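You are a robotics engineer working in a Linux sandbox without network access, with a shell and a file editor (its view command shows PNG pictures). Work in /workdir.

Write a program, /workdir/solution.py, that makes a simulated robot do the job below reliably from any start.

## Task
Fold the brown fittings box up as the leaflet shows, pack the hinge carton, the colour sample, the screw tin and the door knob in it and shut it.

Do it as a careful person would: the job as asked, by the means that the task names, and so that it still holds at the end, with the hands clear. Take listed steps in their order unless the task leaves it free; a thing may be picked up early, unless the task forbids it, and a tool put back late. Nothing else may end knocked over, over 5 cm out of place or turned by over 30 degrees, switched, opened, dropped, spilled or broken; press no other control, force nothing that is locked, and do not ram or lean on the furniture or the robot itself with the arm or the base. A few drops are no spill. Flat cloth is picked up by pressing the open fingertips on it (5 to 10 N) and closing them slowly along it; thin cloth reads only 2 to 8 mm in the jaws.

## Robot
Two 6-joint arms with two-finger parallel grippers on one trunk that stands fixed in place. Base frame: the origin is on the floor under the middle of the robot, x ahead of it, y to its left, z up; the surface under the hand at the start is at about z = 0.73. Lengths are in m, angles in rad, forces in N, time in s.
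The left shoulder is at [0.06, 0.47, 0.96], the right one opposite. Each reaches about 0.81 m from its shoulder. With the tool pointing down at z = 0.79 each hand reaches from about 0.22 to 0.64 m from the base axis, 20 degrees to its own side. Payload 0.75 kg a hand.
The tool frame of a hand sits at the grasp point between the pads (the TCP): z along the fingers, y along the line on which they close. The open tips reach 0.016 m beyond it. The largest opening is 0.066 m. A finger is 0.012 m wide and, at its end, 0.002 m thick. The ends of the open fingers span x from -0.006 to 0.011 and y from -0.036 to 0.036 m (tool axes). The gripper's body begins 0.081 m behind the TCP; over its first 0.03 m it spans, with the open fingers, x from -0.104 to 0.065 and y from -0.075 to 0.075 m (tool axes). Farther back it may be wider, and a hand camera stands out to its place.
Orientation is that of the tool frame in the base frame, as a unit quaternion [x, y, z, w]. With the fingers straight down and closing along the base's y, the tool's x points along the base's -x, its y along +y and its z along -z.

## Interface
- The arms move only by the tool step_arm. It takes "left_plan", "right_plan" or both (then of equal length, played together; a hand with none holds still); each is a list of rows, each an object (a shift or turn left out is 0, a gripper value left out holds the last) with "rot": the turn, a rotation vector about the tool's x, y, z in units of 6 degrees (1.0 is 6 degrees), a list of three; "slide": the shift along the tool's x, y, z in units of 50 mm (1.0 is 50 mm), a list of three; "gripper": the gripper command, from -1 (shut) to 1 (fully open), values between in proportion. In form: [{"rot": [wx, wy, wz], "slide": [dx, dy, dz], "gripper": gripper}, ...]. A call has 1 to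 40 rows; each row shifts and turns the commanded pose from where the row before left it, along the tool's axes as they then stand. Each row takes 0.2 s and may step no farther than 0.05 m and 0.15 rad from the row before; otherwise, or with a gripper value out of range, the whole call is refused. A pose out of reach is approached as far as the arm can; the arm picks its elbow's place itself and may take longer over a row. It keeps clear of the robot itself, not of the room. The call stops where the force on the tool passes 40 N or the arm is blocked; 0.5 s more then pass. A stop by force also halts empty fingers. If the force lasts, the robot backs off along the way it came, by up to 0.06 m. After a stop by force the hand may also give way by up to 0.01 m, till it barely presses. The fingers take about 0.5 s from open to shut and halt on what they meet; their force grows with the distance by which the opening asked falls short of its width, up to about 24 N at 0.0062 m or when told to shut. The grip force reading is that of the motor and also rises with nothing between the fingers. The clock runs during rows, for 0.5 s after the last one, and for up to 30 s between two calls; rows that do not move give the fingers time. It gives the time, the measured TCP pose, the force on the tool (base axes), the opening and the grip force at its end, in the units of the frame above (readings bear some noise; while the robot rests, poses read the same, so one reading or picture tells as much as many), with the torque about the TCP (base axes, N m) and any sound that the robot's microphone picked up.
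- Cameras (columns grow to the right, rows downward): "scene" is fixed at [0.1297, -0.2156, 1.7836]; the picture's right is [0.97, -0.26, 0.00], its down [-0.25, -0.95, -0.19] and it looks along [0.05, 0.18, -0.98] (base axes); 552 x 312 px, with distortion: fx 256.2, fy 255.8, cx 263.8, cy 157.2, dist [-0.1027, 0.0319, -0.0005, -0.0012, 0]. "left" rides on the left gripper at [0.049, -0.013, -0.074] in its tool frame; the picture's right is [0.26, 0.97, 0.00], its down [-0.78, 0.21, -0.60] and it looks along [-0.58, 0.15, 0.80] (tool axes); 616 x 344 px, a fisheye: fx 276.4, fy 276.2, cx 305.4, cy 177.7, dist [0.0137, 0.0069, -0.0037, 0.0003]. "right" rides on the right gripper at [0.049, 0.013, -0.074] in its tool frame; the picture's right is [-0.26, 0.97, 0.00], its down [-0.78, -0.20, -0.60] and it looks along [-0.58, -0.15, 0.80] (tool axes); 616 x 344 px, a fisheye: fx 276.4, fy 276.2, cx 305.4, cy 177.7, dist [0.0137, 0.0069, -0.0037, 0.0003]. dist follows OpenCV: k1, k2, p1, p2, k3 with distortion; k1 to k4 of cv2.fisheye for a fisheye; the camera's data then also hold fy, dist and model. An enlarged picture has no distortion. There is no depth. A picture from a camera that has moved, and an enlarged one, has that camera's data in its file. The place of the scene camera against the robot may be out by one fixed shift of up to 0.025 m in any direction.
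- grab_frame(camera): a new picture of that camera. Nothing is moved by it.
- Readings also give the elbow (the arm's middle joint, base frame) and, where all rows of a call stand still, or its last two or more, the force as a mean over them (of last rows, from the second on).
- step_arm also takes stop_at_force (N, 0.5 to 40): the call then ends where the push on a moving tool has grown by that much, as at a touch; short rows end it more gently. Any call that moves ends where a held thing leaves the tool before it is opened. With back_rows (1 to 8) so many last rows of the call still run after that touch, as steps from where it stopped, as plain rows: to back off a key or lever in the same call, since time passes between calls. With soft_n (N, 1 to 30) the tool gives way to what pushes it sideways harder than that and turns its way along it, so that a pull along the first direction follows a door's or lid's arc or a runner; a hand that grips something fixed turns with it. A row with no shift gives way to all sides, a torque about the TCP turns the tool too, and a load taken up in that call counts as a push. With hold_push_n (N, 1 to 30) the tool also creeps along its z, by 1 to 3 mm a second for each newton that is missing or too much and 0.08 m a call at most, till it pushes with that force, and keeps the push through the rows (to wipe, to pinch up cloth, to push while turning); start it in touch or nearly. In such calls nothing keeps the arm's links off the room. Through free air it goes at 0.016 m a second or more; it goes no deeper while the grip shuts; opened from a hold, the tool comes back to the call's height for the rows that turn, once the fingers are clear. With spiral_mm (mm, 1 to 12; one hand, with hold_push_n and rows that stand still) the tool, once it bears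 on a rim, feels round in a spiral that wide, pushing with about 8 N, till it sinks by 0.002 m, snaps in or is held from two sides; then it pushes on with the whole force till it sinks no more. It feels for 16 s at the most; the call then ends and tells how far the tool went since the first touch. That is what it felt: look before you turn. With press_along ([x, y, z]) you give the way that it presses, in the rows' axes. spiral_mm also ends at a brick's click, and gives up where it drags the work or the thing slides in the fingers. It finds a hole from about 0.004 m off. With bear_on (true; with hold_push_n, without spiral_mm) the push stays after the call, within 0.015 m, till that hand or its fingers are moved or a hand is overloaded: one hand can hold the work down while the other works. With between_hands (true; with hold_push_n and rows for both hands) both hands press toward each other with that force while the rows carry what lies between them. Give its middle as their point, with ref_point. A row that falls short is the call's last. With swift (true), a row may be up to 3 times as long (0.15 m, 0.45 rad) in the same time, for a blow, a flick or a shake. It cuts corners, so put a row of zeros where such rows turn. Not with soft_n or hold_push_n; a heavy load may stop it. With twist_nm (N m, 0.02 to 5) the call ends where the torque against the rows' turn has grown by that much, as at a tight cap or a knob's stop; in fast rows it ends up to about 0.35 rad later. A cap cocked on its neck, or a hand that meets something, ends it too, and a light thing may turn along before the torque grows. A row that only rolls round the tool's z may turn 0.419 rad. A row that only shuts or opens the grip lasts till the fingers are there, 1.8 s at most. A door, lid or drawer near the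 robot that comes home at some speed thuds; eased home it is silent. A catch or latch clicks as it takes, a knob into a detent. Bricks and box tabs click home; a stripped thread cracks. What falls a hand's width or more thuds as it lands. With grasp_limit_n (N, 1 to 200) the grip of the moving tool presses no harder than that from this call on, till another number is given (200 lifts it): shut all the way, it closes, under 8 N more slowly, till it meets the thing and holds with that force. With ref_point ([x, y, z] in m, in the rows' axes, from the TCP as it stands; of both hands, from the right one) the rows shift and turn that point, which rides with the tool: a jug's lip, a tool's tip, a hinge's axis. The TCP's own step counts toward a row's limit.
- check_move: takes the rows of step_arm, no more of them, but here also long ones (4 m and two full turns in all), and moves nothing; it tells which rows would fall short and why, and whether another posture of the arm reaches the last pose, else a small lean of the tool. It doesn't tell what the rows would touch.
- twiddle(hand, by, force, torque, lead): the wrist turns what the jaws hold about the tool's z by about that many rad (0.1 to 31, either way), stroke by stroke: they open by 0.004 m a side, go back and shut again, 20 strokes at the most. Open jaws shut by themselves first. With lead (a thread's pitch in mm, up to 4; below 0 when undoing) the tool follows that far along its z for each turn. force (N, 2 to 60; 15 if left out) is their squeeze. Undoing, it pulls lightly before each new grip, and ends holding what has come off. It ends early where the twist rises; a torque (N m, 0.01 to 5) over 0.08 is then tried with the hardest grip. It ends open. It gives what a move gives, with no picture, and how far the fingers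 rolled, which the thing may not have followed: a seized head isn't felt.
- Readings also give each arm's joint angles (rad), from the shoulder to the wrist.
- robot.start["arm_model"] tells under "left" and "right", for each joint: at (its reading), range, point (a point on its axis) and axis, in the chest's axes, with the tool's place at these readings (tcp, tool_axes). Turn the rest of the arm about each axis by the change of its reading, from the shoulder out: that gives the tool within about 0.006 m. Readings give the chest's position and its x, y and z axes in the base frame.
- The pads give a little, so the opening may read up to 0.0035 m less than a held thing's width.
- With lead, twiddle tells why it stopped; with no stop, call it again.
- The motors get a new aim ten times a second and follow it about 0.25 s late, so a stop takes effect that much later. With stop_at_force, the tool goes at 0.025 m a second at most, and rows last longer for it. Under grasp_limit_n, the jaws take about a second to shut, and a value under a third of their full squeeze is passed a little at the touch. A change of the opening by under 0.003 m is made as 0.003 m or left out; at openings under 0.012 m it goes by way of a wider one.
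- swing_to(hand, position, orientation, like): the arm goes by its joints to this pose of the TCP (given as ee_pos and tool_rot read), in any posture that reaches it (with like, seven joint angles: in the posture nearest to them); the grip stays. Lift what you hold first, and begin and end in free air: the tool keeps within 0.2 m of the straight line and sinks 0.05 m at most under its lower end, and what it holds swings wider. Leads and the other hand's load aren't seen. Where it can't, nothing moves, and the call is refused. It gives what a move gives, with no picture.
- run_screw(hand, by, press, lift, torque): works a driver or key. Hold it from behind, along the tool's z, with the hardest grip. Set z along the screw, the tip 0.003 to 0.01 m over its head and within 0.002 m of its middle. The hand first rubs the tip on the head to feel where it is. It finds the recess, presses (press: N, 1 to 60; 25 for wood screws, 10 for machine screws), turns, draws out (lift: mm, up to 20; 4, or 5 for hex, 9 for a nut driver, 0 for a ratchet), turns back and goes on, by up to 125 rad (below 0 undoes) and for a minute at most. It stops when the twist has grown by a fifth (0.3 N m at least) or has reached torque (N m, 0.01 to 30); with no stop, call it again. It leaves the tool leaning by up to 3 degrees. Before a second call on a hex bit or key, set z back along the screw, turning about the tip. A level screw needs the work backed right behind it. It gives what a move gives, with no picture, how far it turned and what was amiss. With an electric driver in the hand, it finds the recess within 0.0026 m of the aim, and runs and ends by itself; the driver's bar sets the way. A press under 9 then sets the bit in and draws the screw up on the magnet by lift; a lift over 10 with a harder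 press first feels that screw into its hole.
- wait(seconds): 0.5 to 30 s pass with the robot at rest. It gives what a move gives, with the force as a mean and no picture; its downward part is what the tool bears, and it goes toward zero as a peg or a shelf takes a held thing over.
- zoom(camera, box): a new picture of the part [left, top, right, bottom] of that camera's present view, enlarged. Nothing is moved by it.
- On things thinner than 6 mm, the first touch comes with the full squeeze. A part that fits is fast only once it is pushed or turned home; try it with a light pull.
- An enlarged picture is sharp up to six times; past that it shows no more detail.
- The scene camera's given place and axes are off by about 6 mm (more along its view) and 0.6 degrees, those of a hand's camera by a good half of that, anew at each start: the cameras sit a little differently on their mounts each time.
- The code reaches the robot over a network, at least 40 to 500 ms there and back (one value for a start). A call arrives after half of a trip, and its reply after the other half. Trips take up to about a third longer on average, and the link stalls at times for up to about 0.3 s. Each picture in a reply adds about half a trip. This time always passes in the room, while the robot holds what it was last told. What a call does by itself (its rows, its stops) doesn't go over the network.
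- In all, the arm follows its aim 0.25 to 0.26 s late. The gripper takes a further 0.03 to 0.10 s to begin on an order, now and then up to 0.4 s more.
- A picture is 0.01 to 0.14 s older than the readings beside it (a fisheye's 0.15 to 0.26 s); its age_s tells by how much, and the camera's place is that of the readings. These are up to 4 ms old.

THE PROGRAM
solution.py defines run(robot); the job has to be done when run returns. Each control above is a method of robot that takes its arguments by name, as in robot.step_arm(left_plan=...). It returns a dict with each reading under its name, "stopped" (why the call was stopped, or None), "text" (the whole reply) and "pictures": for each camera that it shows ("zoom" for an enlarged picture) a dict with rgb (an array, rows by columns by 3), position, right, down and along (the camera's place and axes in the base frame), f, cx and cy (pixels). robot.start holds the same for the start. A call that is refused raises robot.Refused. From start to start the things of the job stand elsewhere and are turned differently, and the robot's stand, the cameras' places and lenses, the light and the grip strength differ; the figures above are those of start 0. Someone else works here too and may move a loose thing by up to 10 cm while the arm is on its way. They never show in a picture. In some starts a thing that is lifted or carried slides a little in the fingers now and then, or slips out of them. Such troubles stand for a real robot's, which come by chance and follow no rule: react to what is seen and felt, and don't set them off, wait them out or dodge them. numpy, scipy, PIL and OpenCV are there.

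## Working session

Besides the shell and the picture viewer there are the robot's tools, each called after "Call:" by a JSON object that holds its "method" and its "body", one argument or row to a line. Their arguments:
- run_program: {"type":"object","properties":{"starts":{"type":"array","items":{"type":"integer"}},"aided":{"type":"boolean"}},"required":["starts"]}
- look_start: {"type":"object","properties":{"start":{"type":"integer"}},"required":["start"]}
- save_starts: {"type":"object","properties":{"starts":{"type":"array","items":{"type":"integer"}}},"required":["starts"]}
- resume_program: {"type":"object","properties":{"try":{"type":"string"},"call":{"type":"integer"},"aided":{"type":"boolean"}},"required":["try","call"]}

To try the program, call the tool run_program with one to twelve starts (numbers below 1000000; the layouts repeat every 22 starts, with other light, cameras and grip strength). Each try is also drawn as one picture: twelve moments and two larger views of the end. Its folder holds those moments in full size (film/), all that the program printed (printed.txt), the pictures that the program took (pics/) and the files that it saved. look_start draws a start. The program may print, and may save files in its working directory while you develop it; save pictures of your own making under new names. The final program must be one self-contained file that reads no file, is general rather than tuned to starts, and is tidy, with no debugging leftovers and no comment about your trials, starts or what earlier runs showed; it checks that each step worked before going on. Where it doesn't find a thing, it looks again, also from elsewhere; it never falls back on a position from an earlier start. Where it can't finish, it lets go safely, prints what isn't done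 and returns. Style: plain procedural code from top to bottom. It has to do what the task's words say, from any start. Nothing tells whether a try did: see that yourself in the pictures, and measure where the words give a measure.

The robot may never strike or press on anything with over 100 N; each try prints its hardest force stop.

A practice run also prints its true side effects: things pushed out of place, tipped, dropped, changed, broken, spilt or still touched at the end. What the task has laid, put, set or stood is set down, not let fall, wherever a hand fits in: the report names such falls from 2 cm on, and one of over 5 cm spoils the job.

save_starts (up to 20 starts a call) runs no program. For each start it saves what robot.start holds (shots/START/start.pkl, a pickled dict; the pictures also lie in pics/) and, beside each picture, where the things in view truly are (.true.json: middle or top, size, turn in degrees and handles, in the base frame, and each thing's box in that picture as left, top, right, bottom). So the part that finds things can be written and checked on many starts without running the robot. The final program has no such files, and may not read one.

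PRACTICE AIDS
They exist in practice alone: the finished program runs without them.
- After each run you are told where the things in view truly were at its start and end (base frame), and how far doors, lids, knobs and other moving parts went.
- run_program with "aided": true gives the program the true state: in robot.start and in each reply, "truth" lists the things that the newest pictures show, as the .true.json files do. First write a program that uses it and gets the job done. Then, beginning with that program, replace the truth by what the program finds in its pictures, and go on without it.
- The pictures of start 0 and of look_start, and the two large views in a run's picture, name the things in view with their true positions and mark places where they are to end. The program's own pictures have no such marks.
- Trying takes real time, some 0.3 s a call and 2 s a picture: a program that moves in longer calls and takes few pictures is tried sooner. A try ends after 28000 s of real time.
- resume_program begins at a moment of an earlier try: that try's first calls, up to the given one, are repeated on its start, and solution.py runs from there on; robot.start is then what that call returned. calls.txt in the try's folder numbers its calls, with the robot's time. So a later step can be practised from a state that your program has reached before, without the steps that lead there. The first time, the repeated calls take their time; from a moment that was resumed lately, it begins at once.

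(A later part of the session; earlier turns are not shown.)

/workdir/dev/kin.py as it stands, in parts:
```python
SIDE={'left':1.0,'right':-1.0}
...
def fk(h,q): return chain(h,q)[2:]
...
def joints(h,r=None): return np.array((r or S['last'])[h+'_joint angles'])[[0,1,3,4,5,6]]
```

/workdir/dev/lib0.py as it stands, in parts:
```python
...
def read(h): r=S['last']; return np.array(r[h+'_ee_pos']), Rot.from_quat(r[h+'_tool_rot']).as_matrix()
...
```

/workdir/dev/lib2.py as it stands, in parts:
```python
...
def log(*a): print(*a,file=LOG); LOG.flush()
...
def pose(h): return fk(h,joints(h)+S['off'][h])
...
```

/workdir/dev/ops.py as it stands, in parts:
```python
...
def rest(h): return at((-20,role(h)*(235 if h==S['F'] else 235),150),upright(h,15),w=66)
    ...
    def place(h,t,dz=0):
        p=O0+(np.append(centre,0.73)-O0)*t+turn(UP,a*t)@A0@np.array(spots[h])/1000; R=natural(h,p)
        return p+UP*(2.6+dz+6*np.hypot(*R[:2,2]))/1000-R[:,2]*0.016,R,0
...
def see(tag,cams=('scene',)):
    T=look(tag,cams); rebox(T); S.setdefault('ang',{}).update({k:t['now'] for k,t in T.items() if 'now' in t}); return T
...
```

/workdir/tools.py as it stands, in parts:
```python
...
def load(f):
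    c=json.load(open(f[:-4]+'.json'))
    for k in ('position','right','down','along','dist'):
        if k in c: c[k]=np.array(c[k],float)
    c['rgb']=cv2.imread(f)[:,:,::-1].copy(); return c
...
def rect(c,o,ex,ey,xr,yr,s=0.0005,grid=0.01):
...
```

View /workdir/view/a.png

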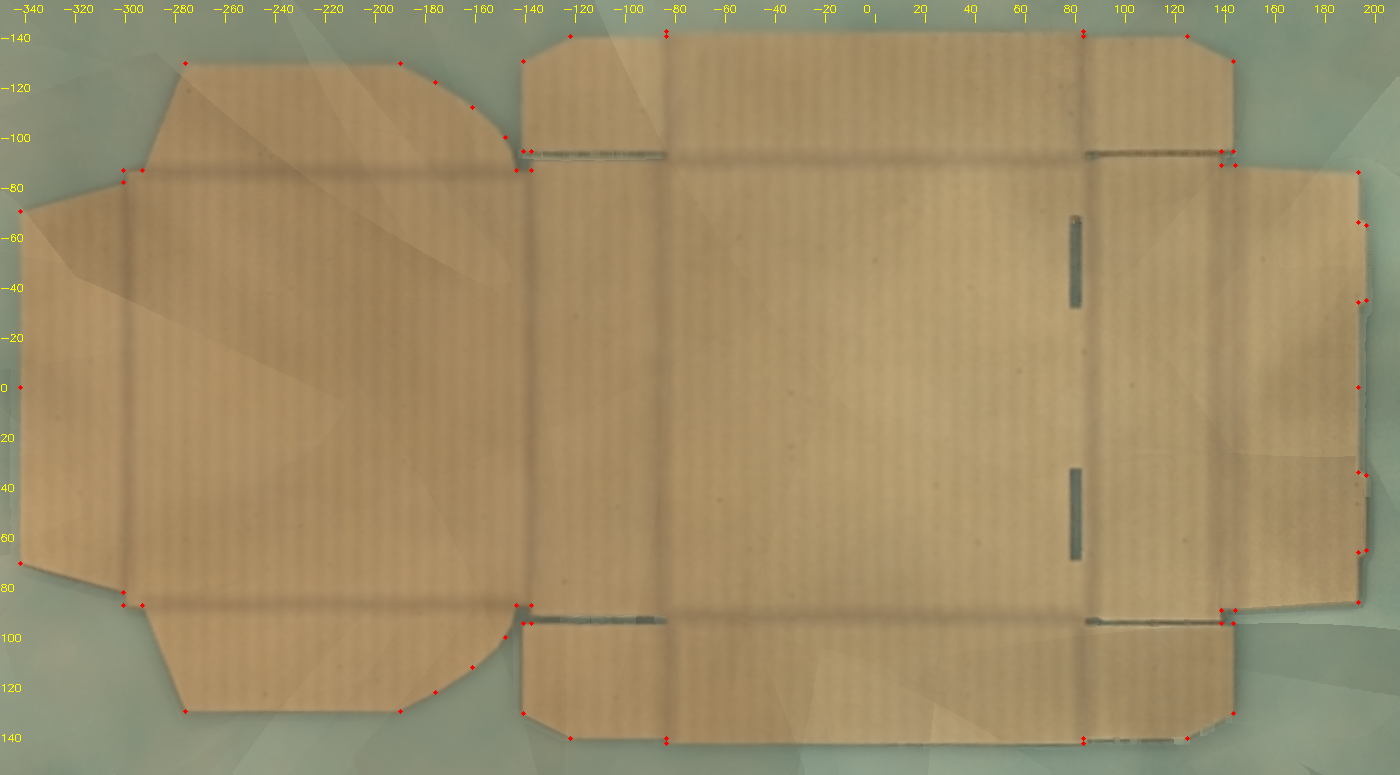

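```bash
cd /workdir; cat > /tmp/r.py <<'E'
import sys,pickle,json; sys.path[:0]=['/workdir','/workdir/dev']
from tools import *
exec(open('dev/kin.py').read())
np.set_printoptions(precision=2,suppress=True,linewidth=200)
rows=[]
for k in range(22):
    s=pickle.load(open(f'shots/{k}/start.pkl','rb')); T={t['name']:t for t in json.load(open(f'shots/{k}/pics/000_scene.true.json'))['things']}
    c=s['pictures']['scene']; e=max(np.abs(fk(h,joints(h,s))[0]-s[h+'_ee_pos']).max() for h in SIDE)
    b=T.get('brown fittings box',{})
    it=[T.get(n) for n in ('hinge carton','colour sample','screw tin','door knob')]
    print(k,'cam',c['position'],round(c['f']),'fk %.1f'%(e*1000),'box',np.array(b.get('centre',[0,0])[:2]),b.get('yaw'),b.get('size'),*[np.array(t['centre'][:2]) if t else None for t in it])
    rows.append(np.vstack([rect(c,t['centre'],[1,0,0],[0,-1,0],(-.075,.075),(-.075,.075),0.002,0)[:75,:75] if t else np.zeros((75,75,3),np.uint8) for t in it]))
cv2.imwrite('view/a.png',np.hstack(rows))
print([ (t['name'],t.get('size')) for t in it])
E
python3 /tmp/r.py; cat dev/e1.py | head -21
```

```text
0 cam [ 0.13 -0.22  1.78] 256 fk 0.7 box [0.36 0.11] 170.0 [0.183, 0.173, 0.003] [ 0.38 -0.34] [ 0.26 -0.36] [0.54 0.31] [0.32 0.37]
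1 cam [ 0.18 -0.04  1.82] 402 fk 0.3 box [ 0.42 -0.14] -6.0 [0.183, 0.173, 0.003] [ 0.34 -0.58] [ 0.45 -0.44] [0.32 0.33] [0.52 0.24]
2 cam [0.14 0.07 1.81] 402 fk 0.5 box [0.4  0.15] 159.0 [0.183, 0.173, 0.003] [ 0.46 -0.39] [ 0.33 -0.34] [0.65 0.4 ] [0.39 0.43]
3 cam [ 0.27 -0.06  1.81] 384 fk 0.4 box [0.47 0.04] 168.0 [0.183, 0.173, 0.003] [ 0.51 -0.36] [ 0.39 -0.45] [0.44 0.33] [0.54 0.38]
4 cam [0.2  0.18 1.77] 263 fk 0.7 box [0.42 0.05] -176.0 [0.183, 0.173, 0.003] [ 0.49 -0.32] [ 0.58 -0.45] [0.57 0.42] [0.44 0.39]
5 cam [ 0.24 -0.28  1.76] 287 fk 0.5 box [ 0.46 -0.01] -171.0 [0.183, 0.173, 0.003] [ 0.3  -0.49] [ 0.28 -0.37] [0.58 0.23] [0.35 0.3 ]
6 cam [0.09 0.12 1.77] 384 fk 0.6 box [ 0.47 -0.01] 13.0 [0.183, 0.173, 0.003] [ 0.51 -0.39] [ 0.38 -0.34] [0.29 0.4 ] [0.39 0.43]
7 cam [0.19 0.2  1.77] 370 fk 0.4 box [ 0.41 -0.05] 163.0 [0.183, 0.173, 0.003] [ 0.6  -0.43] [ 0.34 -0.49] [0.32 0.2 ] [0.36 0.27]
8 cam [0.21 0.07 1.79] 232 fk 0.5 box [0.51 0.  ] -177.0 [0.183, 0.173, 0.003] [ 0.43 -0.5 ] [ 0.53 -0.4 ] [0.38 0.35] [0.28 0.18]
9 cam [ 0.16 -0.02  1.81] 359 fk 0.5 box [0.45 0.07] -175.0 [0.183, 0.173, 0.003] [ 0.51 -0.37] [ 0.33 -0.37] [0.63 0.2 ] [0.57 0.41]
10 cam [ 0.13 -0.1   1.86] 369 fk 0.5 box [0.42 0.03] -163.0 [0.183, 0.173, 0.003] [ 0.69 -0.24] [ 0.36 -0.44] [0.4  0.27] [0.32 0.39]
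11 cam [-0.3  -1.69  2.28] 402 fk 0.4 box [ 0.32 -0.03] 179.0 [0.183, 0.173, 0.003] [ 0.38 -0.44] [ 0.27 -0.47] [0.64 0.09] [0.3  0.35]
12 cam [ 0.2  -0.11  1.8 ] 402 fk 0.3 box [ 0.43 -0.1 ] 149.0 [0.183, 0.173, 0.003] [ 0.59 -0.53] [ 0.41 -0.48] [0.41 0.24] [0.56 0.25]
13 cam [ 0.18 -0.11  1.81] 261 fk 0.8 box [0.39 0.06] -166.0 [0.183, 0.173, 0.003] [ 0.61 -0.35] [ 0.28 -0.32] [0.32 0.32] [0.64 0.34]
14 cam [ 0.08 -0.59  1.6 ] 327 fk 0.6 box [ 0.47 -0.04] 8.0 [0.183, 0.173, 0.003] [ 0.4  -0.35] [ 0.41 -0.49] [0.64 0.3 ] [0.44 0.34]
15 cam [-0.04  0.04  2.15] 402 fk 0.3 box [0.4  0.07] -17.0 [0.183, 0.173, 0.003] [ 0.49 -0.29] [ 0.37 -0.34] [0.43 0.47] [0.28 0.42]
16 cam [0.26 0.28 1.76] 230 fk 0.4 box [0.44 0.05] 179.0 [0.183, 0.173, 0.003] [ 0.32 -0.28] [ 0.36 -0.39] [0.33 0.38] [0.42 0.37]
17 cam [-0.04  0.    2.06] 402 fk 0.2 box [0.45 0.  ] 2.0 [0.183, 0.173, 0.003] [ 0.54 -0.34] [ 0.4  -0.35] [0.36 0.42] [0.48 0.4 ]
18 cam [ 0.1  -0.04  1.8 ] 297 fk 0.5 box [ 0.39 -0.01] -178.0 [0.183, 0.173, 0.003] [ 0.28 -0.55] [ 0.34 -0.45] [0.62 0.16] [0.35 0.24]
19 cam [ 0.23 -0.18  1.8 ] 322 fk 0.4 box [0.43 0.1 ] -175.0 [0.183, 0.173, 0.003] [ 0.61 -0.33] [ 0.38 -0.43] [0.29 0.35] [0.6  0.33]
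20 cam [0.2  0.08 1.76] 346 fk 0.6 box [0.45 0.01] -163.0 [0.183, 0.173, 0.003] [ 0.45 -0.47] [ 0.29 -0.23] [0.32 0.3 ] [0.41 0.3 ]
21 cam [ 0.12 -0.18  1.84] 284 fk 0.4 box [ 0.43 -0.13] 11.0 [0.183, 0.173, 0.003] [ 0.3  -0.42] [ 0.49 -0.6 ] [0.38 0.29] [0.24 0.01]
[('hinge carton', [0.082, 0.046, 0.023]), ('colour sample', [0.066, 0.044, 0.018]), ('screw tin', [0.043, 0.043, 0.021]), ('door knob', [0.03, 0.03, 0.023])]
def run(robot):
    begin(robot); rng=np.random.default_rng(1); log=[]
    T=things(robot.start); b=T['box']; c=np.array(b['centre'])
    D=np.diag([-1.,1,-1]); park={'left':(np.array([0.3,0.5,1.0]),D),'right':(np.array([0.3,-0.5,1.0]),D)}
    go({h:[park[h]] for h in HANDS})
    z=zoom_at([c[0],0,0.73],0.36); log.append(('scene',z['pictures']['zoom'],S['last'],b))
    for h,s in (('left',1),('right',-1)):
        for k in range(22):
            tilt=rng.uniform(5,60); head=rng.uniform(-100,-20)*s; roll=rng.uniform(-100,100)
            d=np.array([np.cos(np.radians(head)),np.sin(np.radians(head)),0])
            zt=d*np.sin(np.radians(tilt))+np.array([0,0,-np.cos(np.radians(tilt))])
            R=turn(zt,roll+180*s*0.5)@frame(zt,-d)
            R=turn(zt,roll)@frame(zt,[0,0,1]) if k%2 else turn(zt,roll)@frame(zt,-d)
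            aim=np.array([c[0]+rng.uniform(-0.05,0.03),s*rng.uniform(-0.05,0.15),0.73])
            p=aim-zt*rng.uniform(0.14,0.2)/max(-zt[2],0.7)
            try: r=robot.swing_to(hand=h,position=list(p),orientation=list(Rot.from_matrix(R).as_quat()))
            except robot.Refused as e: print('refused',e); continue
            S['last']=r; S['cmd'][h]=(p,R); S['last']=robot.wait(seconds=0.5); rep(k,h)
            g=robot.grab_frame(camera=h); log.append((h,g['pictures'][h],S['last'],b))
        r=robot.swing_to(hand=h,position=list(park[h][0]),orientation=[0,1,0,0])
    pickle.dump((robot.start['arm_model'],log),open('calib.pkl','wb'))
```

View /workdir/view/a.png

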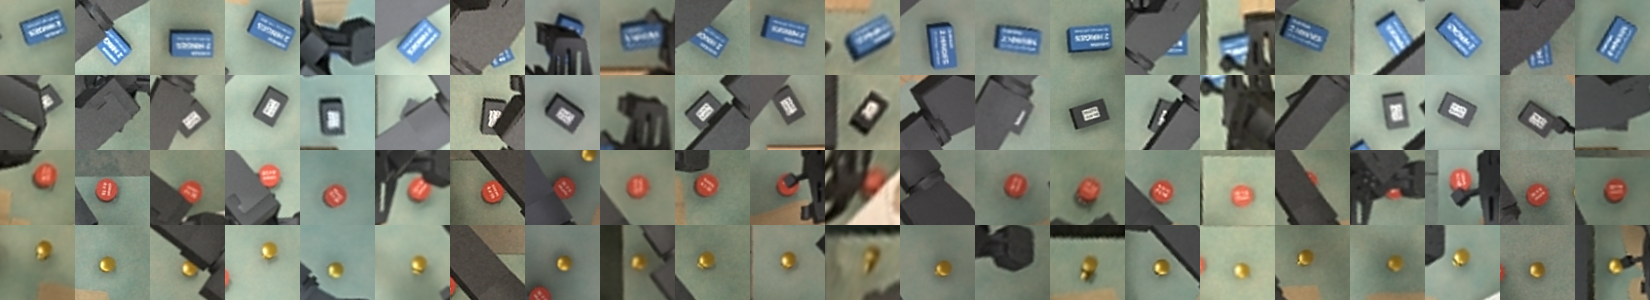

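```bash
mkdir -p /workdir/src; cd /workdir/src; cat > 1_base.py <<'E'
"""Folds the fittings box, packs the four things into it and shuts it.

Lengths are in millimetres, angles in degrees and forces in newtons; joint angles alone are in radians.
The box's own frame has its origin under the middle of the base panel, u pointing away from the robot,
v toward the front wall and z up. A step that cannot be finished raises RuntimeError.
"""
import itertools
import re
from collections import namedtuple

import cv2
import numpy as np
from scipy.optimize import least_squares
from scipy.spatial.transform import Rotation

HANDS = ("left", "right")
TABLE = 730.0
U, V, UP = np.eye(3)

ROBOT = {}   # the link to the robot and its latest reading
ARM = {}     # for each hand: its calibration and what it was last told
CAMERA = {}  # for each camera: its calibration and how card and table look to it
BOX = {}     # where the box lies, and the angle of each crease
PLACES = {}  # where each of the things to pack was last seen


# ---------------------------------------------------------------- geometry

def sin(angle):
    return np.sin(np.radians(angle))


def cos(angle):
    return np.cos(np.radians(angle))


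def length(vector):
    return np.linalg.norm(vector, axis=-1)


def unit(vector):
    vector = np.asarray(vector, float)
    return vector / (length(vector)[..., None] + 1e-12)


def dot(a, b):
    return (a * b).sum(-1)


def wrapped(angle, period=360):
    return (angle + period / 2) % period - period / 2


def steps(first, last, count):
    """Even steps that lead from first to last."""
    return np.linspace(first, last, count + 1)[1:]


def rotation(vector):
    return cv2.Rodrigues(np.radians(np.asarray(vector, float)))[0]


def rotation_vector(matrix):
    return np.degrees(Rotation.from_matrix(matrix).as_rotvec())


def turn(axis, angle):
    return rotation(unit(axis) * angle)


def frame(z, x):
    """Axes with the given z, and with x as near to the given one as that allows."""
    z = unit(z)
    x = unit(x - dot(x, z) * z)
    return np.column_stack([x, np.cross(z, x), z])


def level(heading):
    return np.array([cos(heading), sin(heading), 0.0])


def heading_of(vector):
    return np.degrees(np.arctan2(vector[1], vector[0]))


# ---------------------------------------------------------------- the box

CARD = 2.6
SIDES = {1: "far", -1: "near"}
ENDS = {1: "front", -1: "back"}
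Panel = namedtuple("Panel", "parent crease outward outline")


def blank_panels():
    """The panels of the flat blank, each after the one that it hangs on."""
    def mirrored(half):
        return np.array(half + [(-u, v) for u, v in half[::-1]])

    panels = {
        "base": Panel(None, None, None, mirrored([(91.5, -86.6), (91.5, 86.6)])),
        "front wall": Panel("base", 86.6 * V, V, mirrored([(92.7, 86.6), (92.7, 137.6)])),
        "wall top": Panel("front wall", 137.6 * V, V, mirrored([(89, 137.6), (89, 144.4)])),
        "inner wall": Panel("wall top", 144.4 * V, V, mirrored(
            [(89, 144.4), (86, 193.5), (66, 193.5), (65, 196.5), (35, 196.5), (34, 193.5)])),
        "back wall": Panel("base", -86.6 * V, -V, mirrored([(91.5, -137.6), (91.5, -86.6)])),
        "lid": Panel("back wall", -137.6 * V, -V, mirrored([(87, -300.6), (87, -137.6)])),
        "flap": Panel("lid", -300.6 * V, -V, mirrored([(70.5, -342), (82, -300.6)])),
    }
    side = np.array([(91.5, -83.3), (142.5, -83.3), (142.5, 83.3), (91.5, 83.3)])
    ears = {1: np.array([(94.5, 83.3), (140.5, 83.3), (140.5, 125), (130.5, 143.5), (94.5, 143.5)]),
            -1: np.array([(94.5, 83.3), (140.5, 83.3), (140.5, 122), (130.5, 140.5), (94.5, 140.5)])}
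    wing = np.array([(87, -143.5), (100, -148), (112, -161), (122, -176), (129.5, -190), (129.5, -276), (87, -293)])
    for s, where in SIDES.items():
        panels[f"{where} side"] = Panel("base", 91.5 * s * U, s * U, side * (s, 1))
        panels[f"{where} wing"] = Panel("lid", 87 * s * U, s * U, wing * (s, 1))
        for e, end in ENDS.items():
            panels[f"{where} {end} ear"] = Panel(f"{where} side", 83.3 * e * V, e * V, ears[e] * (s, e))
    return panels


PANELS = blank_panels()
NAMES = list(PANELS)


def carried_by(name):
    """The panel and all that hang on it."""
    return [name] + [n for child in NAMES if PANELS[child].parent == name for n in carried_by(child)]


def panel_frames(angles):
    """For each panel, the rotation and shift that take it from the flat blank to its folded place."""
    frames = {"base": (np.eye(3), np.zeros(3))}
    for name in NAMES[1:]:
        panel = PANELS[name]
        R, shift = frames[panel.parent]
        fold, pivot = turn(np.cross(panel.outward, UP), angles[name]), panel.crease + UP * CARD / 2
        frames[name] = R @ fold, shift + R @ (pivot - fold @ pivot)
    return frames


def spot(name, u, v, angles=None, depth=CARD / 2):
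    """Where a point of the flat blank has got to, in the box's frame. Depth 0 is the card's outer face."""
    R, shift = panel_frames({**BOX["angles"], **(angles or {})})[name]
    return R @ (u, v, depth) + shift


def box_axes(box=BOX):
    v = level(box["heading"])
    return np.column_stack([np.cross(v, UP) * np.sign(v[1]), v, UP])


def from_box(points, box=BOX):
    return box["centre"] + np.asarray(points, float) @ box_axes(box).T


def to_box(points, box=BOX):
    return (points - box["centre"]) @ box_axes(box)


def outlines(box):
    """The outline of each panel in the base frame."""
    frames = panel_frames(box["angles"])
    return [from_box(np.insert(PANELS[name].outline, 2, CARD / 2, axis=1) @ R.T + shift, box)
            for name, (R, shift) in frames.items()]


E
cat > 2_arm.py <<'E'
# ---------------------------------------------------------------- the arms

UPPER_ARM, FOREARM, WRIST_TO_TCP = 305.94, 300.0, 200.0
ELBOW_BEND = 0.19611
REACH = 580.0
JOINT_RANGE = np.array([[-3.05, 3.05], [-1.815, 1.22], [0.25, 3.1], [-3.05, 3.05], [-1.83, 2.19], [-3.05, 3.05]])
JOINT_STIFFNESS = np.array([85, 230, 220, 40, 120, 20]) * 1000.0
TIP = np.array([0.0, 0.0, 16.0])
OPEN = 66.0
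NO_FORCE = np.zeros(3)

# A pose of the TCP in the base frame, the opening (None keeps it) and the force with which the fingertips press.
Pose = namedtuple("Pose", "p R width force", defaults=(None, NO_FORCE))


def side_of(hand):
    return 1 if hand == "left" else -1


def shoulder(hand):
    return np.array([60.0, 470.0 * side_of(hand), 960.0])


def about_y(angle):
    c, s = np.cos(angle), np.sin(angle)
    return np.array([[c, 0, s], [0, 1, 0], [-s, 0, c]])


def about_z(angle):
    c, s = np.cos(angle), np.sin(angle)
    return np.array([[c, -s, 0], [s, c, 0], [0, 0, 1]])


def links(hand, q):
    """The axes of the six joints, a point on each, and the pose of the TCP."""
    sign, start = -side_of(hand), shoulder(hand)
    waist = about_z(sign * q[0])
    elbow = start + waist @ about_y(q[1] + ELBOW_BEND)[:, 2] * UPPER_ARM
    forearm = waist @ about_y(q[1] + q[2])
    wrist = elbow + forearm[:, 2] * FOREARM
    rolled = forearm @ about_z(sign * q[3])
    R = rolled @ about_y(q[4]) @ about_z(sign * q[5])
    axes = np.array([sign * UP, waist[:, 1], waist[:, 1], sign * forearm[:, 2], rolled[:, 1], sign * R[:, 2]])
    return axes, np.array([start, start, elbow, wrist, wrist, wrist]), Pose(wrist + R[:, 2] * WRIST_TO_TCP, R)


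def forward(hand, q):
    return links(hand, q)[2]


def to_wrist(hand, pose):
    return pose.p - pose.R[:, 2] * WRIST_TO_TCP - shoulder(hand)


def inverse(hand, pose, near=None):
    """Joint angles for a pose: those nearest to the given ones, or else those with the wrist bent downward."""
    sign, wrist = -side_of(hand), to_wrist(hand, pose)
    bend = np.arccos(np.clip((wrist @ wrist - UPPER_ARM ** 2 - FOREARM ** 2) / (2 * UPPER_ARM * FOREARM), -1, 1))
    lift = np.arctan2(length(wrist[:2]), wrist[2]) - ELBOW_BEND
    lift -= np.arctan2(FOREARM * np.sin(bend), UPPER_ARM + FOREARM * np.cos(bend))
    arm = [sign * np.arctan2(wrist[1], wrist[0]), lift, bend + ELBOW_BEND]
    M = (about_z(sign * arm[0]) @ about_y(arm[1] + arm[2])).T @ pose.R
    both = [np.array(arm + [sign * np.arctan2(f * M[1, 2], f * M[0, 2]), f * np.arccos(np.clip(M[2, 2], -1, 1)),
                            sign * np.arctan2(f * M[2, 1], -f * M[2, 0])]) for f in (1, -1)]
    if near is None:
        return both[0]
    return min((near + wrapped(q - near, 2 * np.pi) for q in both), key=lambda q: np.abs(q - near).sum())


def reading(hand, what):
    return ROBOT["reading"][f"{hand}_{what}"]


def joints(hand):
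    return np.array(reading(hand, "joint angles"))[[0, 1, 3, 4, 5, 6]]


def opening(hand):
    return reading(hand, "grip_width") * 1000


def actual(hand):
    """Where the hand truly is."""
    return forward(hand, joints(hand) + ARM[hand]["offsets"])


def aim(hand):
    """Where the hand was last sent."""
    return ARM[hand]["aim"]


def restart_from_here(hand, width):
    """Takes the hand's present place as its command, as the robot does after a stop."""
    arm = ARM[hand]
    arm.update(command=forward(hand, joints(hand)), aim=actual(hand)._replace(width=width),
               q=joints(hand) + arm["offsets"], trim=np.zeros(6), trend=np.zeros(6))


def motor_command(hand, pose):
    """The pose to ask for so that the soft joints, with their offsets, sag and friction, give the wanted one."""
    arm = ARM[hand]
    q = inverse(hand, pose, arm["q"])
    if np.any(q < JOINT_RANGE[:, 0]) or np.any(q > JOINT_RANGE[:, 1]):
        raise RuntimeError(f"the {hand} arm cannot reach where it has to go")
    change = q - arm["q"]
    arm["trim"] = arm["trim"] * np.exp(-np.abs(change) / 0.1)
    arm["trend"] = np.clip(arm["trend"] + change / 0.002, -1, 1)
    if length(pose.force) > 11 and np.abs(change).max() < 1e-4:
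        arm["trend"] = np.zeros(6)
    arm.update(q=q, aim=pose)
    axes, points, _ = links(hand, q)
    elbow, wrist, palm = length((np.array([points[2], points[3], pose.p - 95 * pose.R[:, 2]]) - points[0])[:, :2])
    load = (0.7 * elbow + 0.6 * wrist + 0.45 * palm) * 0.0098
    friction = np.array([2.5, 3 + 1.75 * load, 6.5, 3.0, 3.3, 2.8]) / 1000
    sag = max(0, load - 4.5) * np.array([0, -3.9, 1.8, 0, -1.7, 0]) / 1000
    strain = np.cross(axes, pose.p + pose.R @ TIP - points) @ pose.force / JOINT_STIFFNESS
    return forward(hand, q - arm["offsets"] + arm["trend"] * friction + sag + strain + arm["trim"])


def row_to(hand, pose):
    """The row of step_arm that brings the hand to the pose."""
    last, wanted = ARM[hand]["command"], motor_command(hand, pose)
    slide, spin = last.R.T @ (wanted.p - last.p), rotation_vector(last.R.T @ wanted.R)
    share = 1 / max(1, length(slide) / 49, length(spin) / 8.5)
    ARM[hand]["command"] = Pose(last.p + last.R @ slide * share, last.R @ rotation(spin * share))
    return {"slide": (slide * share / 50).tolist(), "rot": (spin * share / 6).tolist(),
            "gripper": float(np.clip(2 * pose.width / OPEN - 1, -1, 1))}


def in_rows(first, way, pace, turning, closing):
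    """Cuts a way into poses a row apart."""
    poses = []
    for goal in way:
        goal = goal if goal.width is not None else goal._replace(width=first.width)
        spin = rotation_vector(first.R.T @ goal.R)
        count = max(1, length(goal.p - first.p) / pace, length(spin) / turning,
                    abs(goal.width - first.width) / closing, length(goal.force - first.force) / 6)
        for t in steps(0, 1, int(np.ceil(count - 1e-6))):
            poses.append(Pose(first.p + t * (goal.p - first.p), first.R @ rotation(t * spin),
                              first.width + t * (goal.width - first.width),
                              first.force + t * (goal.force - first.force)))
        first = goal
    for i in range(len(poses) - 2, -1, -1):
        if abs(poses[i].width - poses[i + 1].width) < 3.2:  # the gripper ignores smaller changes
            poses[i] = poses[i]._replace(width=poses[i + 1].width)
    return poses


def move(ways, pace=35, turning=8, closing=30, still=0, **options):
    """Takes each hand through its poses, by at most so many millimetres and degrees a row."""
    rows = {hand: in_rows(aim(hand), way, pace, turning, closing) for hand, way in ways.items()}
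    count, done = max(map(len, rows.values())) + still, 0
    while done < count:
        plans = {f"{hand}_plan": [row_to(hand, poses[min(i, len(poses) - 1)])
                                  for i in range(done, min(count, done + 40))] for hand, poses in rows.items()}
        reply = ROBOT["reading"] = ROBOT["link"].step_arm(**plans, **options)
        ROBOT["clicks"] += reply["text"].count("click")
        if not reply["stopped"]:
            done += 40
            continue
        for hand in HANDS:
            rows.setdefault(hand, [aim(hand)])
            restart_from_here(hand, aim(hand).width)
        row = re.search(r"row (\d+)", reply["stopped"])
        if "left the tool" not in reply["stopped"] or not row:
            raise RuntimeError(f"a move was stopped: {reply['stopped']}")
        done += int(row.group(1)) - 1


def settle(hand):
    """Works off the error with which a free hand has come to rest."""
    arm = ARM[hand]
    for _ in range(3):
        error = actual(hand).p - aim(hand).p
        if length(error[:2]) < 1.3 and abs(error[2]) < 2.6:
            return
        lag = arm["q"] - arm["offsets"] - joints(hand)
        behind = lag * arm["trend"] >= 0
        arm["trim"] = arm["trim"] + lag * behind
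        arm["trend"] = np.where(~behind & (np.abs(lag) > 0.002), np.sign(lag), arm["trend"])
        move({hand: [aim(hand)]})


def wait(seconds):
    ROBOT["reading"] = ROBOT["link"].wait(seconds=seconds)


def grip(hand, width, closing=10, still=2, **options):
    """Opens or shuts the jaws where they are and tells how wide they stand."""
    move({hand: [aim(hand)._replace(width=width)]}, closing=closing, still=still, **options)
    return opening(hand)


# ---------------------------------------------------------------- poses and ways

def end_of(hand):
    """1 for the hand at the front of the box, -1 for the hand at its lid."""
    return side_of(hand) * int(np.sign(sin(BOX["heading"])))


def hand_at(end):
    return next(hand for hand in HANDS if end_of(hand) == end)


def other(hand):
    return HANDS[hand == "left"]


def pointing(z, x):
    """The orientation with these tool axes, given in the box's frame."""
    return frame(box_axes() @ z, box_axes() @ x)


def spun(R, axis, angle):
    """The orientation turned about an axis of the box's frame."""
    return turn(box_axes() @ axis, angle * np.linalg.det(box_axes())) @ R


def upright(hand, pitch, roll=0):
    """Jaws that close along u. The wrist leans to the hand's own end by pitch and away from the robot by roll."""
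    end = end_of(hand)
    return spun(pointing(-UP * cos(pitch) - end * V * sin(pitch), end * V), V, roll)


def across(tilt, pitch=0):
    """Jaws that close along v. The wrist leans to the front by tilt and toward the robot by pitch."""
    return spun(pointing(U * sin(pitch) - UP * cos(pitch), -U), U, -tilt)


def natural(hand, point):
    """The orientation in which the arm reaches down to a point most easily."""
    outward = (point - shoulder(hand)) * (1, 1, 0)
    tilt = np.degrees(np.arcsin(np.clip((length(outward) - 540) / 216, 0, 0.77)))
    return frame(unit(outward) * sin(tilt) - UP * cos(tilt), -outward)


def at(point, R, part=TIP, width=None, force=NO_FORCE):
    """The pose that has a part of the tool at a point. Point and force are in the box's frame."""
    return Pose(from_box(point) - R @ part, R, width, box_axes() @ force)


def fingertip(R, toward, width):
    """The tip of the finger that lies in the given direction of the box's frame."""
    return TIP + (0, np.sign(R[:, 1] @ box_axes() @ toward) * width / 2, 0)


def lowest_corner(R):
    """From the middle of a fingertip to the corner that touches a level surface first."""
    return np.array([-6 * np.sign(R[2, 0]), 0, 0])


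def whereabouts(hand, part=TIP):
    """Where a part of the tool truly is, in the box's frame."""
    return to_box(actual(hand).p + actual(hand).R @ part)


def above(pose, rise):
    return Pose(pose.p + rise * UP, pose.R, pose.width)


def backed(pose, distance):
    return Pose(pose.p - distance * pose.R[:, 2], pose.R, pose.width)


def pressing(pose, force):
    return pose._replace(force=box_axes() @ force)


def within_reach(hand, pose):
    """The pose, leaned about the fingertips as far as the arm needs to reach it."""
    tip, R = pose.p + pose.R @ TIP, pose.R
    for _ in range(3):
        wrist = to_wrist(hand, Pose(tip - R @ TIP, R))
        R = turn(np.cross(wrist, UP), np.degrees(max(0, length(wrist) - REACH) / 216)) @ R
    return pose._replace(p=tip - R @ TIP, R=R)


def raised(hand, pose, height):
    """The pose with its fingertips at least so high above the table."""
    return within_reach(hand, above(pose, max(0, TABLE + height - (pose.p + pose.R @ TIP)[2])))


def route(hand, goal, height=110):
    """The way up to a free height, across with the wrist's joints turning evenly, and on to the goal."""
    first, last = raised(hand, aim(hand), height), raised(hand, goal, height)
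    q0, q1 = inverse(hand, first, ARM[hand]["q"]), inverse(hand, last)
    count = int(max(np.abs(q1 - q0).max() / 0.12, length(last.p - first.p) / 33)) + 1
    way = [Pose(first.p + t * (last.p - first.p), forward(hand, q0 + t * (q1 - q0)).R, goal.width)
           for t in steps(0, 1, count)]
    return [first] + [within_reach(hand, pose) for pose in way] + [goal]


def awkwardness(hand, pose):
    """Grows from 0 as a pose nears the end of the arm's reach, a joint's stop or the robot's own stand."""
    q = inverse(hand, pose)
    body = np.array(list(itertools.product((-30, 65), (-75, 75), (-81, -70)))) @ pose.R.T + pose.p
    stand = np.maximum(body[:, 0] - 190, body[:, 2] - TABLE - 130).min()
    return (max(0, length(to_wrist(hand, pose)) - 570) / 10 + max(0, -stand) / 10
            + 10 * (max(0, abs(q[5]) - 2.7) + max(0, q[1] - 1.1) + max(0, 0.45 - q[4]) + max(0, q[4] - 2.0)))


E
```

```text
(no output)
```

```bash
cd /workdir/src; cat > 3_sight.py <<'E'
# ---------------------------------------------------------------- pictures

def project(picture, points):
    """The pixels at which points of the base frame appear."""
    x, y, z = np.moveaxis((points - picture["position"]) @ picture["axes"], -1, 0)
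    k = picture["dist"]
    if picture["model"] == "fisheye":
        radius = np.hypot(x, y) + 1e-9
        t = np.arctan2(radius, z)
        scale = t * (1 + k[0] * t ** 2 + k[1] * t ** 4 + k[2] * t ** 6 + k[3] * t ** 8) / radius
        scale = np.where(t < 1.15, scale, 1e3)
    else:
        squared = (x * x + y * y) / (z * z)
        scale = (1 + k[0] * squared + k[1] * squared ** 2 + k[4] * squared ** 3) / z
    return np.stack([picture["cx"] + picture["f"] * x * scale, picture["cy"] + picture["fy"] * y * scale], -1)


def sampled(image, pixels, outside=0.0):
    pixels = np.clip(pixels, -100, 2000).astype(np.float32)
    return cv2.remap(image, pixels[..., 0], pixels[..., 1], cv2.INTER_LINEAR, borderValue=(outside,) * 3)


def given_camera(data):
    """Place and axes of a camera as the robot gives them."""
    left, _, right = np.linalg.svd(np.column_stack([data["right"], data["down"], data["along"]]))
    return Pose(np.array(data["position"]) * 1000, left @ right)


def hand_camera(hand, q, offsets, mount):
    tool = forward(hand, q + offsets)
    return Pose(tool.p + tool.R @ mount.p, tool.R @ mount.R)


def arm_spheres(camera):
    """Centres and radii of spheres that cover what the arms may hide from a camera."""
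    spheres = []
    for hand in HANDS:
        if hand != camera:
            _, points, tool = links(hand, joints(hand) + ARM[hand]["offsets"])
            spheres += [(*(points[0] + t * (points[2] - points[0])), 65) for t in np.linspace(0, 1, 6)]
            spheres += [(*(points[2] + t * (points[3] - points[2])), 45) for t in np.linspace(0, 1, 9)]
            spheres += [(*(tool.p + tool.R @ (x, y, z)), radius) for x, y, z, radius in (
                (0, 0, -160, 50), (0, -40, -95, 50), (0, 40, -95, 50), (-85, 0, -115, 45), (50, 0, -85, 42),
                (0, -25, -40, 38), (0, 25, -40, 38), (0, 0, -5, 18))]
    return np.array(spheres)


def behind_arms(picture, points):
    ray, centres = unit(points - picture["position"]), picture["spheres"][:, :3] - picture["position"]
    along = ray @ centres.T
    return np.any((dot(centres, centres) - along ** 2 < picture["spheres"][:, 3] ** 2) & (along > 0), axis=-1)


def as_picture(camera, data):
    """A picture with its calibrated camera, and with how brown and how light each pixel is."""
    colour = cv2.GaussianBlur(data["rgb"].astype(np.float32), (0, 0), 0.8)
    red, green, blue = cv2.split(colour)
    picture = {"camera": camera, "colour": colour, "spheres": arm_spheres(camera),
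               "brown": (red - green) / (red + green + 8) + 0.4 * (green - blue) / (green + blue + 8),
               "light": np.log(colour.mean(2) + 8), "model": data.get("model"), "dist": data.get("dist", np.zeros(5)),
               "f": data["f"], "fy": data.get("fy", data["f"]), "cx": data["cx"], "cy": data["cy"]}
    picture["dark"] = (picture["light"] < np.percentile(picture["light"], 80) - 0.7).astype(np.float32)
    if camera == "scene":
        given, error = given_camera(data), CAMERA[camera]["error"]
        picture.update(position=given.p + error[:3], axes=rotation(error[3:]) @ given.R)
    else:
        place = hand_camera(camera, joints(camera), ARM[camera]["offsets"], CAMERA[camera]["mount"])
        picture.update(position=place.p, axes=place.R, joints=joints(camera))
    return picture


def take(camera):
    reply = ROBOT["reading"] = ROBOT["link"].grab_frame(camera=camera)
    return as_picture(camera, reply["pictures"][camera])


def zoom_on(points, margin):
    """The part of the scene camera's view that holds the points, enlarged."""
    scene = as_picture("scene", ROBOT["link"].start["pictures"]["scene"])
    pixels = project(scene, np.vstack([points + margin * level(heading) for heading in range(0, 360, 45)]))
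    size = np.array(scene["light"].shape[::-1])
    extent = size * min(1, max(np.ptp(pixels, axis=0) / size))
    corner = np.clip((pixels.min(0) + pixels.max(0) - extent) / 2, 0, size - extent)
    reply = ROBOT["reading"] = ROBOT["link"].zoom(camera="scene", box=[*corner.tolist(), *(corner + extent).tolist()])
    return as_picture("scene", reply["pictures"]["zoom"])


def plane_grid(middle, radius, cell):
    """Level points round a middle: columns run along x and rows along y."""
    span = np.arange(-int(radius / cell), int(radius / cell) + 1) * cell
    return middle + np.stack([*np.meshgrid(span, span), np.zeros((len(span), len(span)))], -1)


def shadow_mask(picture, polygons, middle, radius, cell):
    """What the polygons cover of the plane grid, as the camera sees them."""
    eye, half = picture["position"], int(radius / cell)
    mask = np.zeros((2 * half + 1, 2 * half + 1), np.uint8)
    for polygon in polygons:
        cast = eye + (polygon - eye) * ((middle[2] - eye[2]) / (polygon[:, 2:] - eye[2]))
        cv2.fillPoly(mask, [np.round(((cast - middle)[:, :2] / cell + half) * 16).astype(np.int32)], 1, shift=4)
    return mask


def grown(mask, cells):
    return cv2.dilate(mask, cv2.getStructuringElement(cv2.MORPH_ELLIPSE, (2 * int(cells) + 1,) * 2))


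def mean_under(image, mask):
    """The mean of the image under the mask, for every place of the mask's middle."""
    return cv2.filter2D(image, -1, mask.astype(np.float32) / mask.sum(), borderType=cv2.BORDER_CONSTANT)


# ---------------------------------------------------------------- following the box

def flat_map():
    """The number of the panel, from 1, at each millimetre of the flat blank."""
    labels = np.zeros((720, 320), np.uint8)
    for number, panel in enumerate(PANELS.values(), 1):
        cv2.fillPoly(labels, [np.round((panel.outline + (160, 360)) * 16).astype(np.int32)], number, shift=4)
    return labels


FLAT_MAP = flat_map()


def panel_at(flat):
    cell = np.round(np.clip(flat[..., :2] + (160, 360), 0, (319, 719))).astype(int)
    return FLAT_MAP[cell[..., 1], cell[..., 0]].astype(int) - 1


def rim_samples():
    """Points along each panel's rim on both faces, with the way outward, the face and the panel's number."""
    samples = []
    for number, panel in enumerate(PANELS.values()):
        corners = np.insert(panel.outline, 2, CARD / 2, axis=1)
        following = np.roll(corners, -1, axis=0)
        sense = np.sign(np.cross(corners, following)[:, 2].sum())
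        for a, b in zip(corners, following):
            count = int(length(b - a) / 6) if length(b - a) > 12 else 0
            for i, face in itertools.product(range(count), (1, -1)):
                samples.append((*(a + (b - a) * (i + 0.5) / count + face * UP * CARD / 2),
                                *np.cross(unit(b - a), UP) * sense, face, number))
    samples = np.array(samples)
    return samples[:, :3], samples[:, 3:6], samples[:, 6], samples[:, 7].astype(int)


RIM_POINT, RIM_OUTWARD, RIM_FACE, RIM_PANEL = rim_samples()
RIM_CUT = panel_at(RIM_POINT + 3.5 * RIM_OUTWARD) < 0


def first_hits(rotations, shifts, eye, points):
    """For rays from the eye through points: the first panel met, and how far along, as a share of the way."""
    start = np.einsum("kji,kj->ki", rotations, eye - shifts)
    ray = (points - eye) @ rotations
    share = (CARD / 2 - start[:, 2:]) / np.where(np.abs(ray[..., 2]) < 1e-6, 1e-6, ray[..., 2])
    met = panel_at(start[:, None] + share[..., None] * ray) == np.arange(len(NAMES))[:, None]
    share = np.where(met & (share > 0), share, np.inf)
    return share.argmin(0), share.min(0)


def visible_edges(picture, box, names):
    """The rim samples of these panels that should show as edges in the picture."""
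    frames = panel_frames(box["angles"])
    rotations, shifts = (np.array(part) for part in zip(*frames.values()))
    eye = to_box(picture["position"], box)
    chosen = np.isin(RIM_PANEL, [NAMES.index(name) for name in names])
    panel = RIM_PANEL[chosen]
    point = np.einsum("nij,nj->ni", rotations[panel], RIM_POINT[chosen]) + shifts[panel]
    outward = np.einsum("nij,nj->ni", rotations[panel], RIM_OUTWARD[chosen])
    face = rotations[panel][:, :, 2] * RIM_FACE[chosen, None]
    ray, tangent = unit(point - eye), np.cross(outward, face)
    contour = (dot(face, ray) < 0) != (dot(outward, ray) < 0)
    ridge = (dot(face, ray) < 0) & (dot(outward, ray) < -0.3) & RIM_CUT[chosen]
    away = unit(np.cross(tangent, ray))
    away *= np.sign(dot(away, outward + face))[:, None]
    behind, depth = first_hits(rotations, shifts, eye, point + 2.5 * away)
    gap = np.abs(dot(point - shifts[behind], rotations[behind][:, :, 2]) - CARD / 2)
    free = contour & np.isinf(depth)
    shown = free | contour & (depth > 1) & (gap > 4) | ridge & (depth > 1)
    shown &= first_hits(rotations, shifts, eye, point)[1] > 0.999
    pixel, aside, along = (project(picture, from_box(point + step, box)) for step in (0, away, tangent))
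    normal = unit(along - pixel)[:, ::-1] * (1, -1)
    scale = dot(aside - pixel, normal)
    shown &= np.all((pixel > 3) & (pixel < np.array(picture["light"].shape[::-1]) - 4), axis=1)
    shown &= ~behind_arms(picture, from_box(point, box))
    edges = {"panel": panel, "point": point, "away": away, "pixel": pixel, "free": free, "scale": np.abs(scale),
             "normal": normal * np.sign(scale)[:, None], "weight": np.minimum(1, length(along - pixel))}
    return {key: value[shown] for key, value in edges.items()}


def edge_strength(picture, edges, reach):
    """How much the picture looks like each edge, at half pixels up to the reach to both sides of it.

    Against the room an edge is where the card's colour ends, against other card where the light changes.
    Also tells where there is no card, and where dark parts of the robot may be in the way.
    """
    offsets = np.arange(-reach - 2, reach + 2.1, 0.5)
    pixels = edges["pixel"][:, None] + offsets[:, None] * edges["normal"][:, None]
    colours = CAMERA[picture["camera"]]
    card = (sampled(picture["brown"], pixels) - colours["table"]) / (colours["card"] - colours["table"])
    light = sampled(picture["light"], pixels)
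    dark = ((sampled(picture["dark"], pixels, 1) > 0.3) & (card < 0.6)).astype(np.uint8)
    hidden = cv2.dilate(dark, np.ones((1, 13), np.uint8))[:, 4:-4] > 0
    card = np.clip(card, -0.3, 1.5)
    inside, outside = card[:, :-8], card[:, 8:]
    shading = np.abs(light[:, :-8] - light[:, 8:]) / 0.35 * (np.minimum(inside, outside) > 0.5)
    strength = np.where(edges["free"][:, None], (inside - outside) * (outside < 0.7), shading)
    return strength * ~hidden, (inside < 0.4) & ~hidden, hidden


def agreement(pictures, box, names):
    """The evidence for the panels' edges being where the model has them, and how much there was to see."""
    evidence = seen = 0.0
    for picture in pictures:
        edges = visible_edges(picture, box, names)
        if len(edges["point"]):
            strength, bare, hidden = edge_strength(picture, edges, 1)
            weight = edges["weight"] * ~hidden.any(1) * np.where(edges["free"], 1, 0.6)
            evidence += weight @ (np.clip(strength.max(1), 0, 1) - 0.3 - 0.4 * bare.all(1))
            seen += weight.sum()
    return evidence, seen


def edge_equations(picture, box, names, creases, reach):
    """The pixels by which edges lie off the model, and how these follow the box, its creases and the camera."""
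    edges = visible_edges(picture, box, names)
    if not len(edges["point"]):
        return np.zeros((0, 9 + len(creases))), np.zeros(0), np.zeros(0)
    strength = edge_strength(picture, edges, reach)[0]
    rows, best = np.arange(len(strength)), np.clip(strength.argmax(1), 1, strength.shape[1] - 2)
    before, peak, after = (strength[rows, best + i] for i in (-1, 0, 1))
    fine = np.clip((before - after) / np.minimum(before - 2 * peak + after, -1e-6) / 2, -1, 1)
    found = (peak > 0.35) & (peak >= np.maximum(before, after)) & (np.minimum(before, after) > 0)
    if reach > 4:
        found &= edges["free"]
    point, away, frames = edges["point"], edges["away"], panel_frames(box["angles"])
    outward = away @ box_axes(box).T
    columns = [outward[:, 0], outward[:, 1], np.cross(from_box(point, box) - box["centre"], outward)[:, 2] / 57.3]
    for name in creases:
        R, shift = frames[name]
        pivot, axis = R @ (PANELS[name].crease + UP * CARD / 2) + shift, R @ np.cross(PANELS[name].outward, UP)
        carried = np.isin(edges["panel"], [NAMES.index(other_name) for other_name in carried_by(name)])
        columns.append(carried * dot(np.cross(axis, point - pivot), away) / 57.3)
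    columns += [*-outward.T, *np.cross(outward, from_box(point, box) - picture["position"]).T / 57.3]
    spread = np.hypot(0.5 + reach / 8, 0.5 * edges["scale"])
    slopes = np.column_stack(columns) * (edges["scale"] / spread)[:, None]
    weight = edges["weight"] * np.where(edges["free"], 1, 0.3) / 3
    return slopes[found], (((best + fine) / 2 - reach) / spread)[found], weight[found]


def fit_model(pictures, box, names, creases, reaches, box_play, camera_play):
    """Shifts the box, its creases and the cameras, each within its play, till the edges match the pictures.

    Returns the inverse of the covariance of these changes.
    """
    shared = 3 + len(creases)
    play = np.array([*box_play, *creases.values(), *np.repeat(camera_play, 3).tolist() * len(pictures)], float)
    total = np.zeros(len(play))
    for reach in reaches:
        parts = [edge_equations(picture, box, names, creases, reach) for picture in pictures]
        slopes = np.vstack([np.hstack([part[0][:, :shared], np.kron(np.eye(len(parts))[i], part[0][:, shared:])])
                            for i, part in enumerate(parts)])
        misses, weight = (np.concatenate([part[i] for part in parts]) for i in (1, 2))
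        change = np.zeros(len(play))
        for _ in range(5):
            trust = weight / (1 + (misses - slopes @ change) ** 2)
            information = slopes.T @ (slopes * trust[:, None]) + np.diag(play ** -2)
            change = np.linalg.solve(information, slopes.T @ (trust * misses) - total / play ** 2)
        total += change
        box.update(centre=box["centre"] + (*change[:2], 0), heading=box["heading"] + change[2])
        box["angles"] = {**box["angles"], **{name: box["angles"][name] + c for name, c in zip(creases, change[3:])}}
        for picture, shift in zip(pictures, change[shared:].reshape(-1, 6)):
            picture.update(position=picture["position"] + shift[:3], axes=rotation(shift[3:]) @ picture["axes"])
    return information


def search_box(picture, box, radius, turns):
    """The box laid where its outline best covers what is brown, within a radius and at one of the turns."""
    cell, size = 4, 380
    grid = plane_grid(box["centre"], radius + size, cell)
    pixels = project(picture, grid)
    brown = sampled(picture["brown"], pixels)
    clear = (sampled(picture["dark"], pixels, 1) < 0.3) & ~behind_arms(picture, grid)
    if clear.sum() < 500:
        return dict(box)
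    card = np.clip((brown - np.percentile(brown[clear], 25)) / 0.05 - 1.8, -1, 1).astype(np.float32) * clear
    near = length(grid - box["centre"]) <= radius
    best, found = -np.inf, None
    for heading in box["heading"] + np.array(turns):
        mask = shadow_mask(picture, outlines({**box, "heading": heading}), box["centre"], size, cell)
        ring = grown(mask, 25 / cell) - mask
        score = np.where(near, mean_under(card, mask) - mean_under(card, ring), -np.inf)
        if score.max() > best:
            best, found = score.max(), {**box, "heading": heading, "centre": grid.reshape(-1, 3)[score.argmax()]}
    return found


def learn_colours(picture, box):
    """Notes how brown the flat blank and the table round it are to this camera."""
    grid = plane_grid(box["centre"], 380, 4)
    pixels = project(picture, grid)
    brown = sampled(picture["brown"], pixels)
    clear = (sampled(picture["dark"], pixels, 1) < 0.3) & ~behind_arms(picture, grid)
    mask = shadow_mask(picture, outlines(box), box["centre"], 380, 4)
    card, table = brown[clear & (mask > 0)], brown[clear & (grown(mask, 10) > mask)]
    if min(len(card), len(table)) < 100 or np.median(card) - np.median(table) < 0.06:
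        raise RuntimeError("the flat box is not to be seen")
    CAMERA[picture["camera"]].update(card=np.median(card), table=np.median(table))


def matches(pictures, box, names):
    evidence, seen = agreement(pictures, box, names)
    return seen > 15 and evidence > 0.2 * seen


def scan_creases(pictures, box, ranges, names):
    """Sets a group of creases to the angles, within their ranges, that the pictures bear out best."""
    spacing = 2 if len(ranges) == 1 else 4
    options = [{**box["angles"], **dict(zip(ranges, angles))}
               for angles in itertools.product(*(np.arange(low, high + 1, spacing) for low, high in ranges.values()))]
    box["angles"] = max(options, key=lambda angles: agreement(pictures, {**box, "angles": angles}, names)[0])


def look(*groups, hands=HANDS):
    """Brings BOX up to date. Each group gives creases that have been worked, with the range that each may be in."""
    pictures = [zoom_on(np.vstack(outlines(BOX)), 25)] + [take(hand) for hand in hands]
    unsure = [{name for crease in group for name in carried_by(crease)} for group in groups]
    sure = [name for name in NAMES if not any(name in names for names in unsure)]
    box = dict(BOX)
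    fit_model(pictures, box, sure, {}, (14, 8, 5, 3), (10, 10, 3), (0.3, 0.05))
    if not matches(pictures, box, sure):
        pictures[0] = zoom_on(np.vstack(outlines(BOX)), 130)
        box = search_box(pictures[0], BOX, 130, range(-45, 46, 3))
        fit_model(pictures, box, sure, {}, (14, 8, 5, 3), (10, 10, 3), (0.3, 0.05))
        if not matches(pictures, box, sure):
            raise RuntimeError("the box is not to be seen")
    for i, group in enumerate(groups):
        scan_creases(pictures, box, group, unsure[i].difference(*unsure[i + 1:]))
    bent = {name: 3 for name, angle in box["angles"].items() if abs(angle) > 3}
    fit_model(pictures, box, NAMES, bent, (3, 2, 2), (2, 2, 1), (0.7, 0.15))
    BOX.update(box)


E
```

```text
(no output)
```

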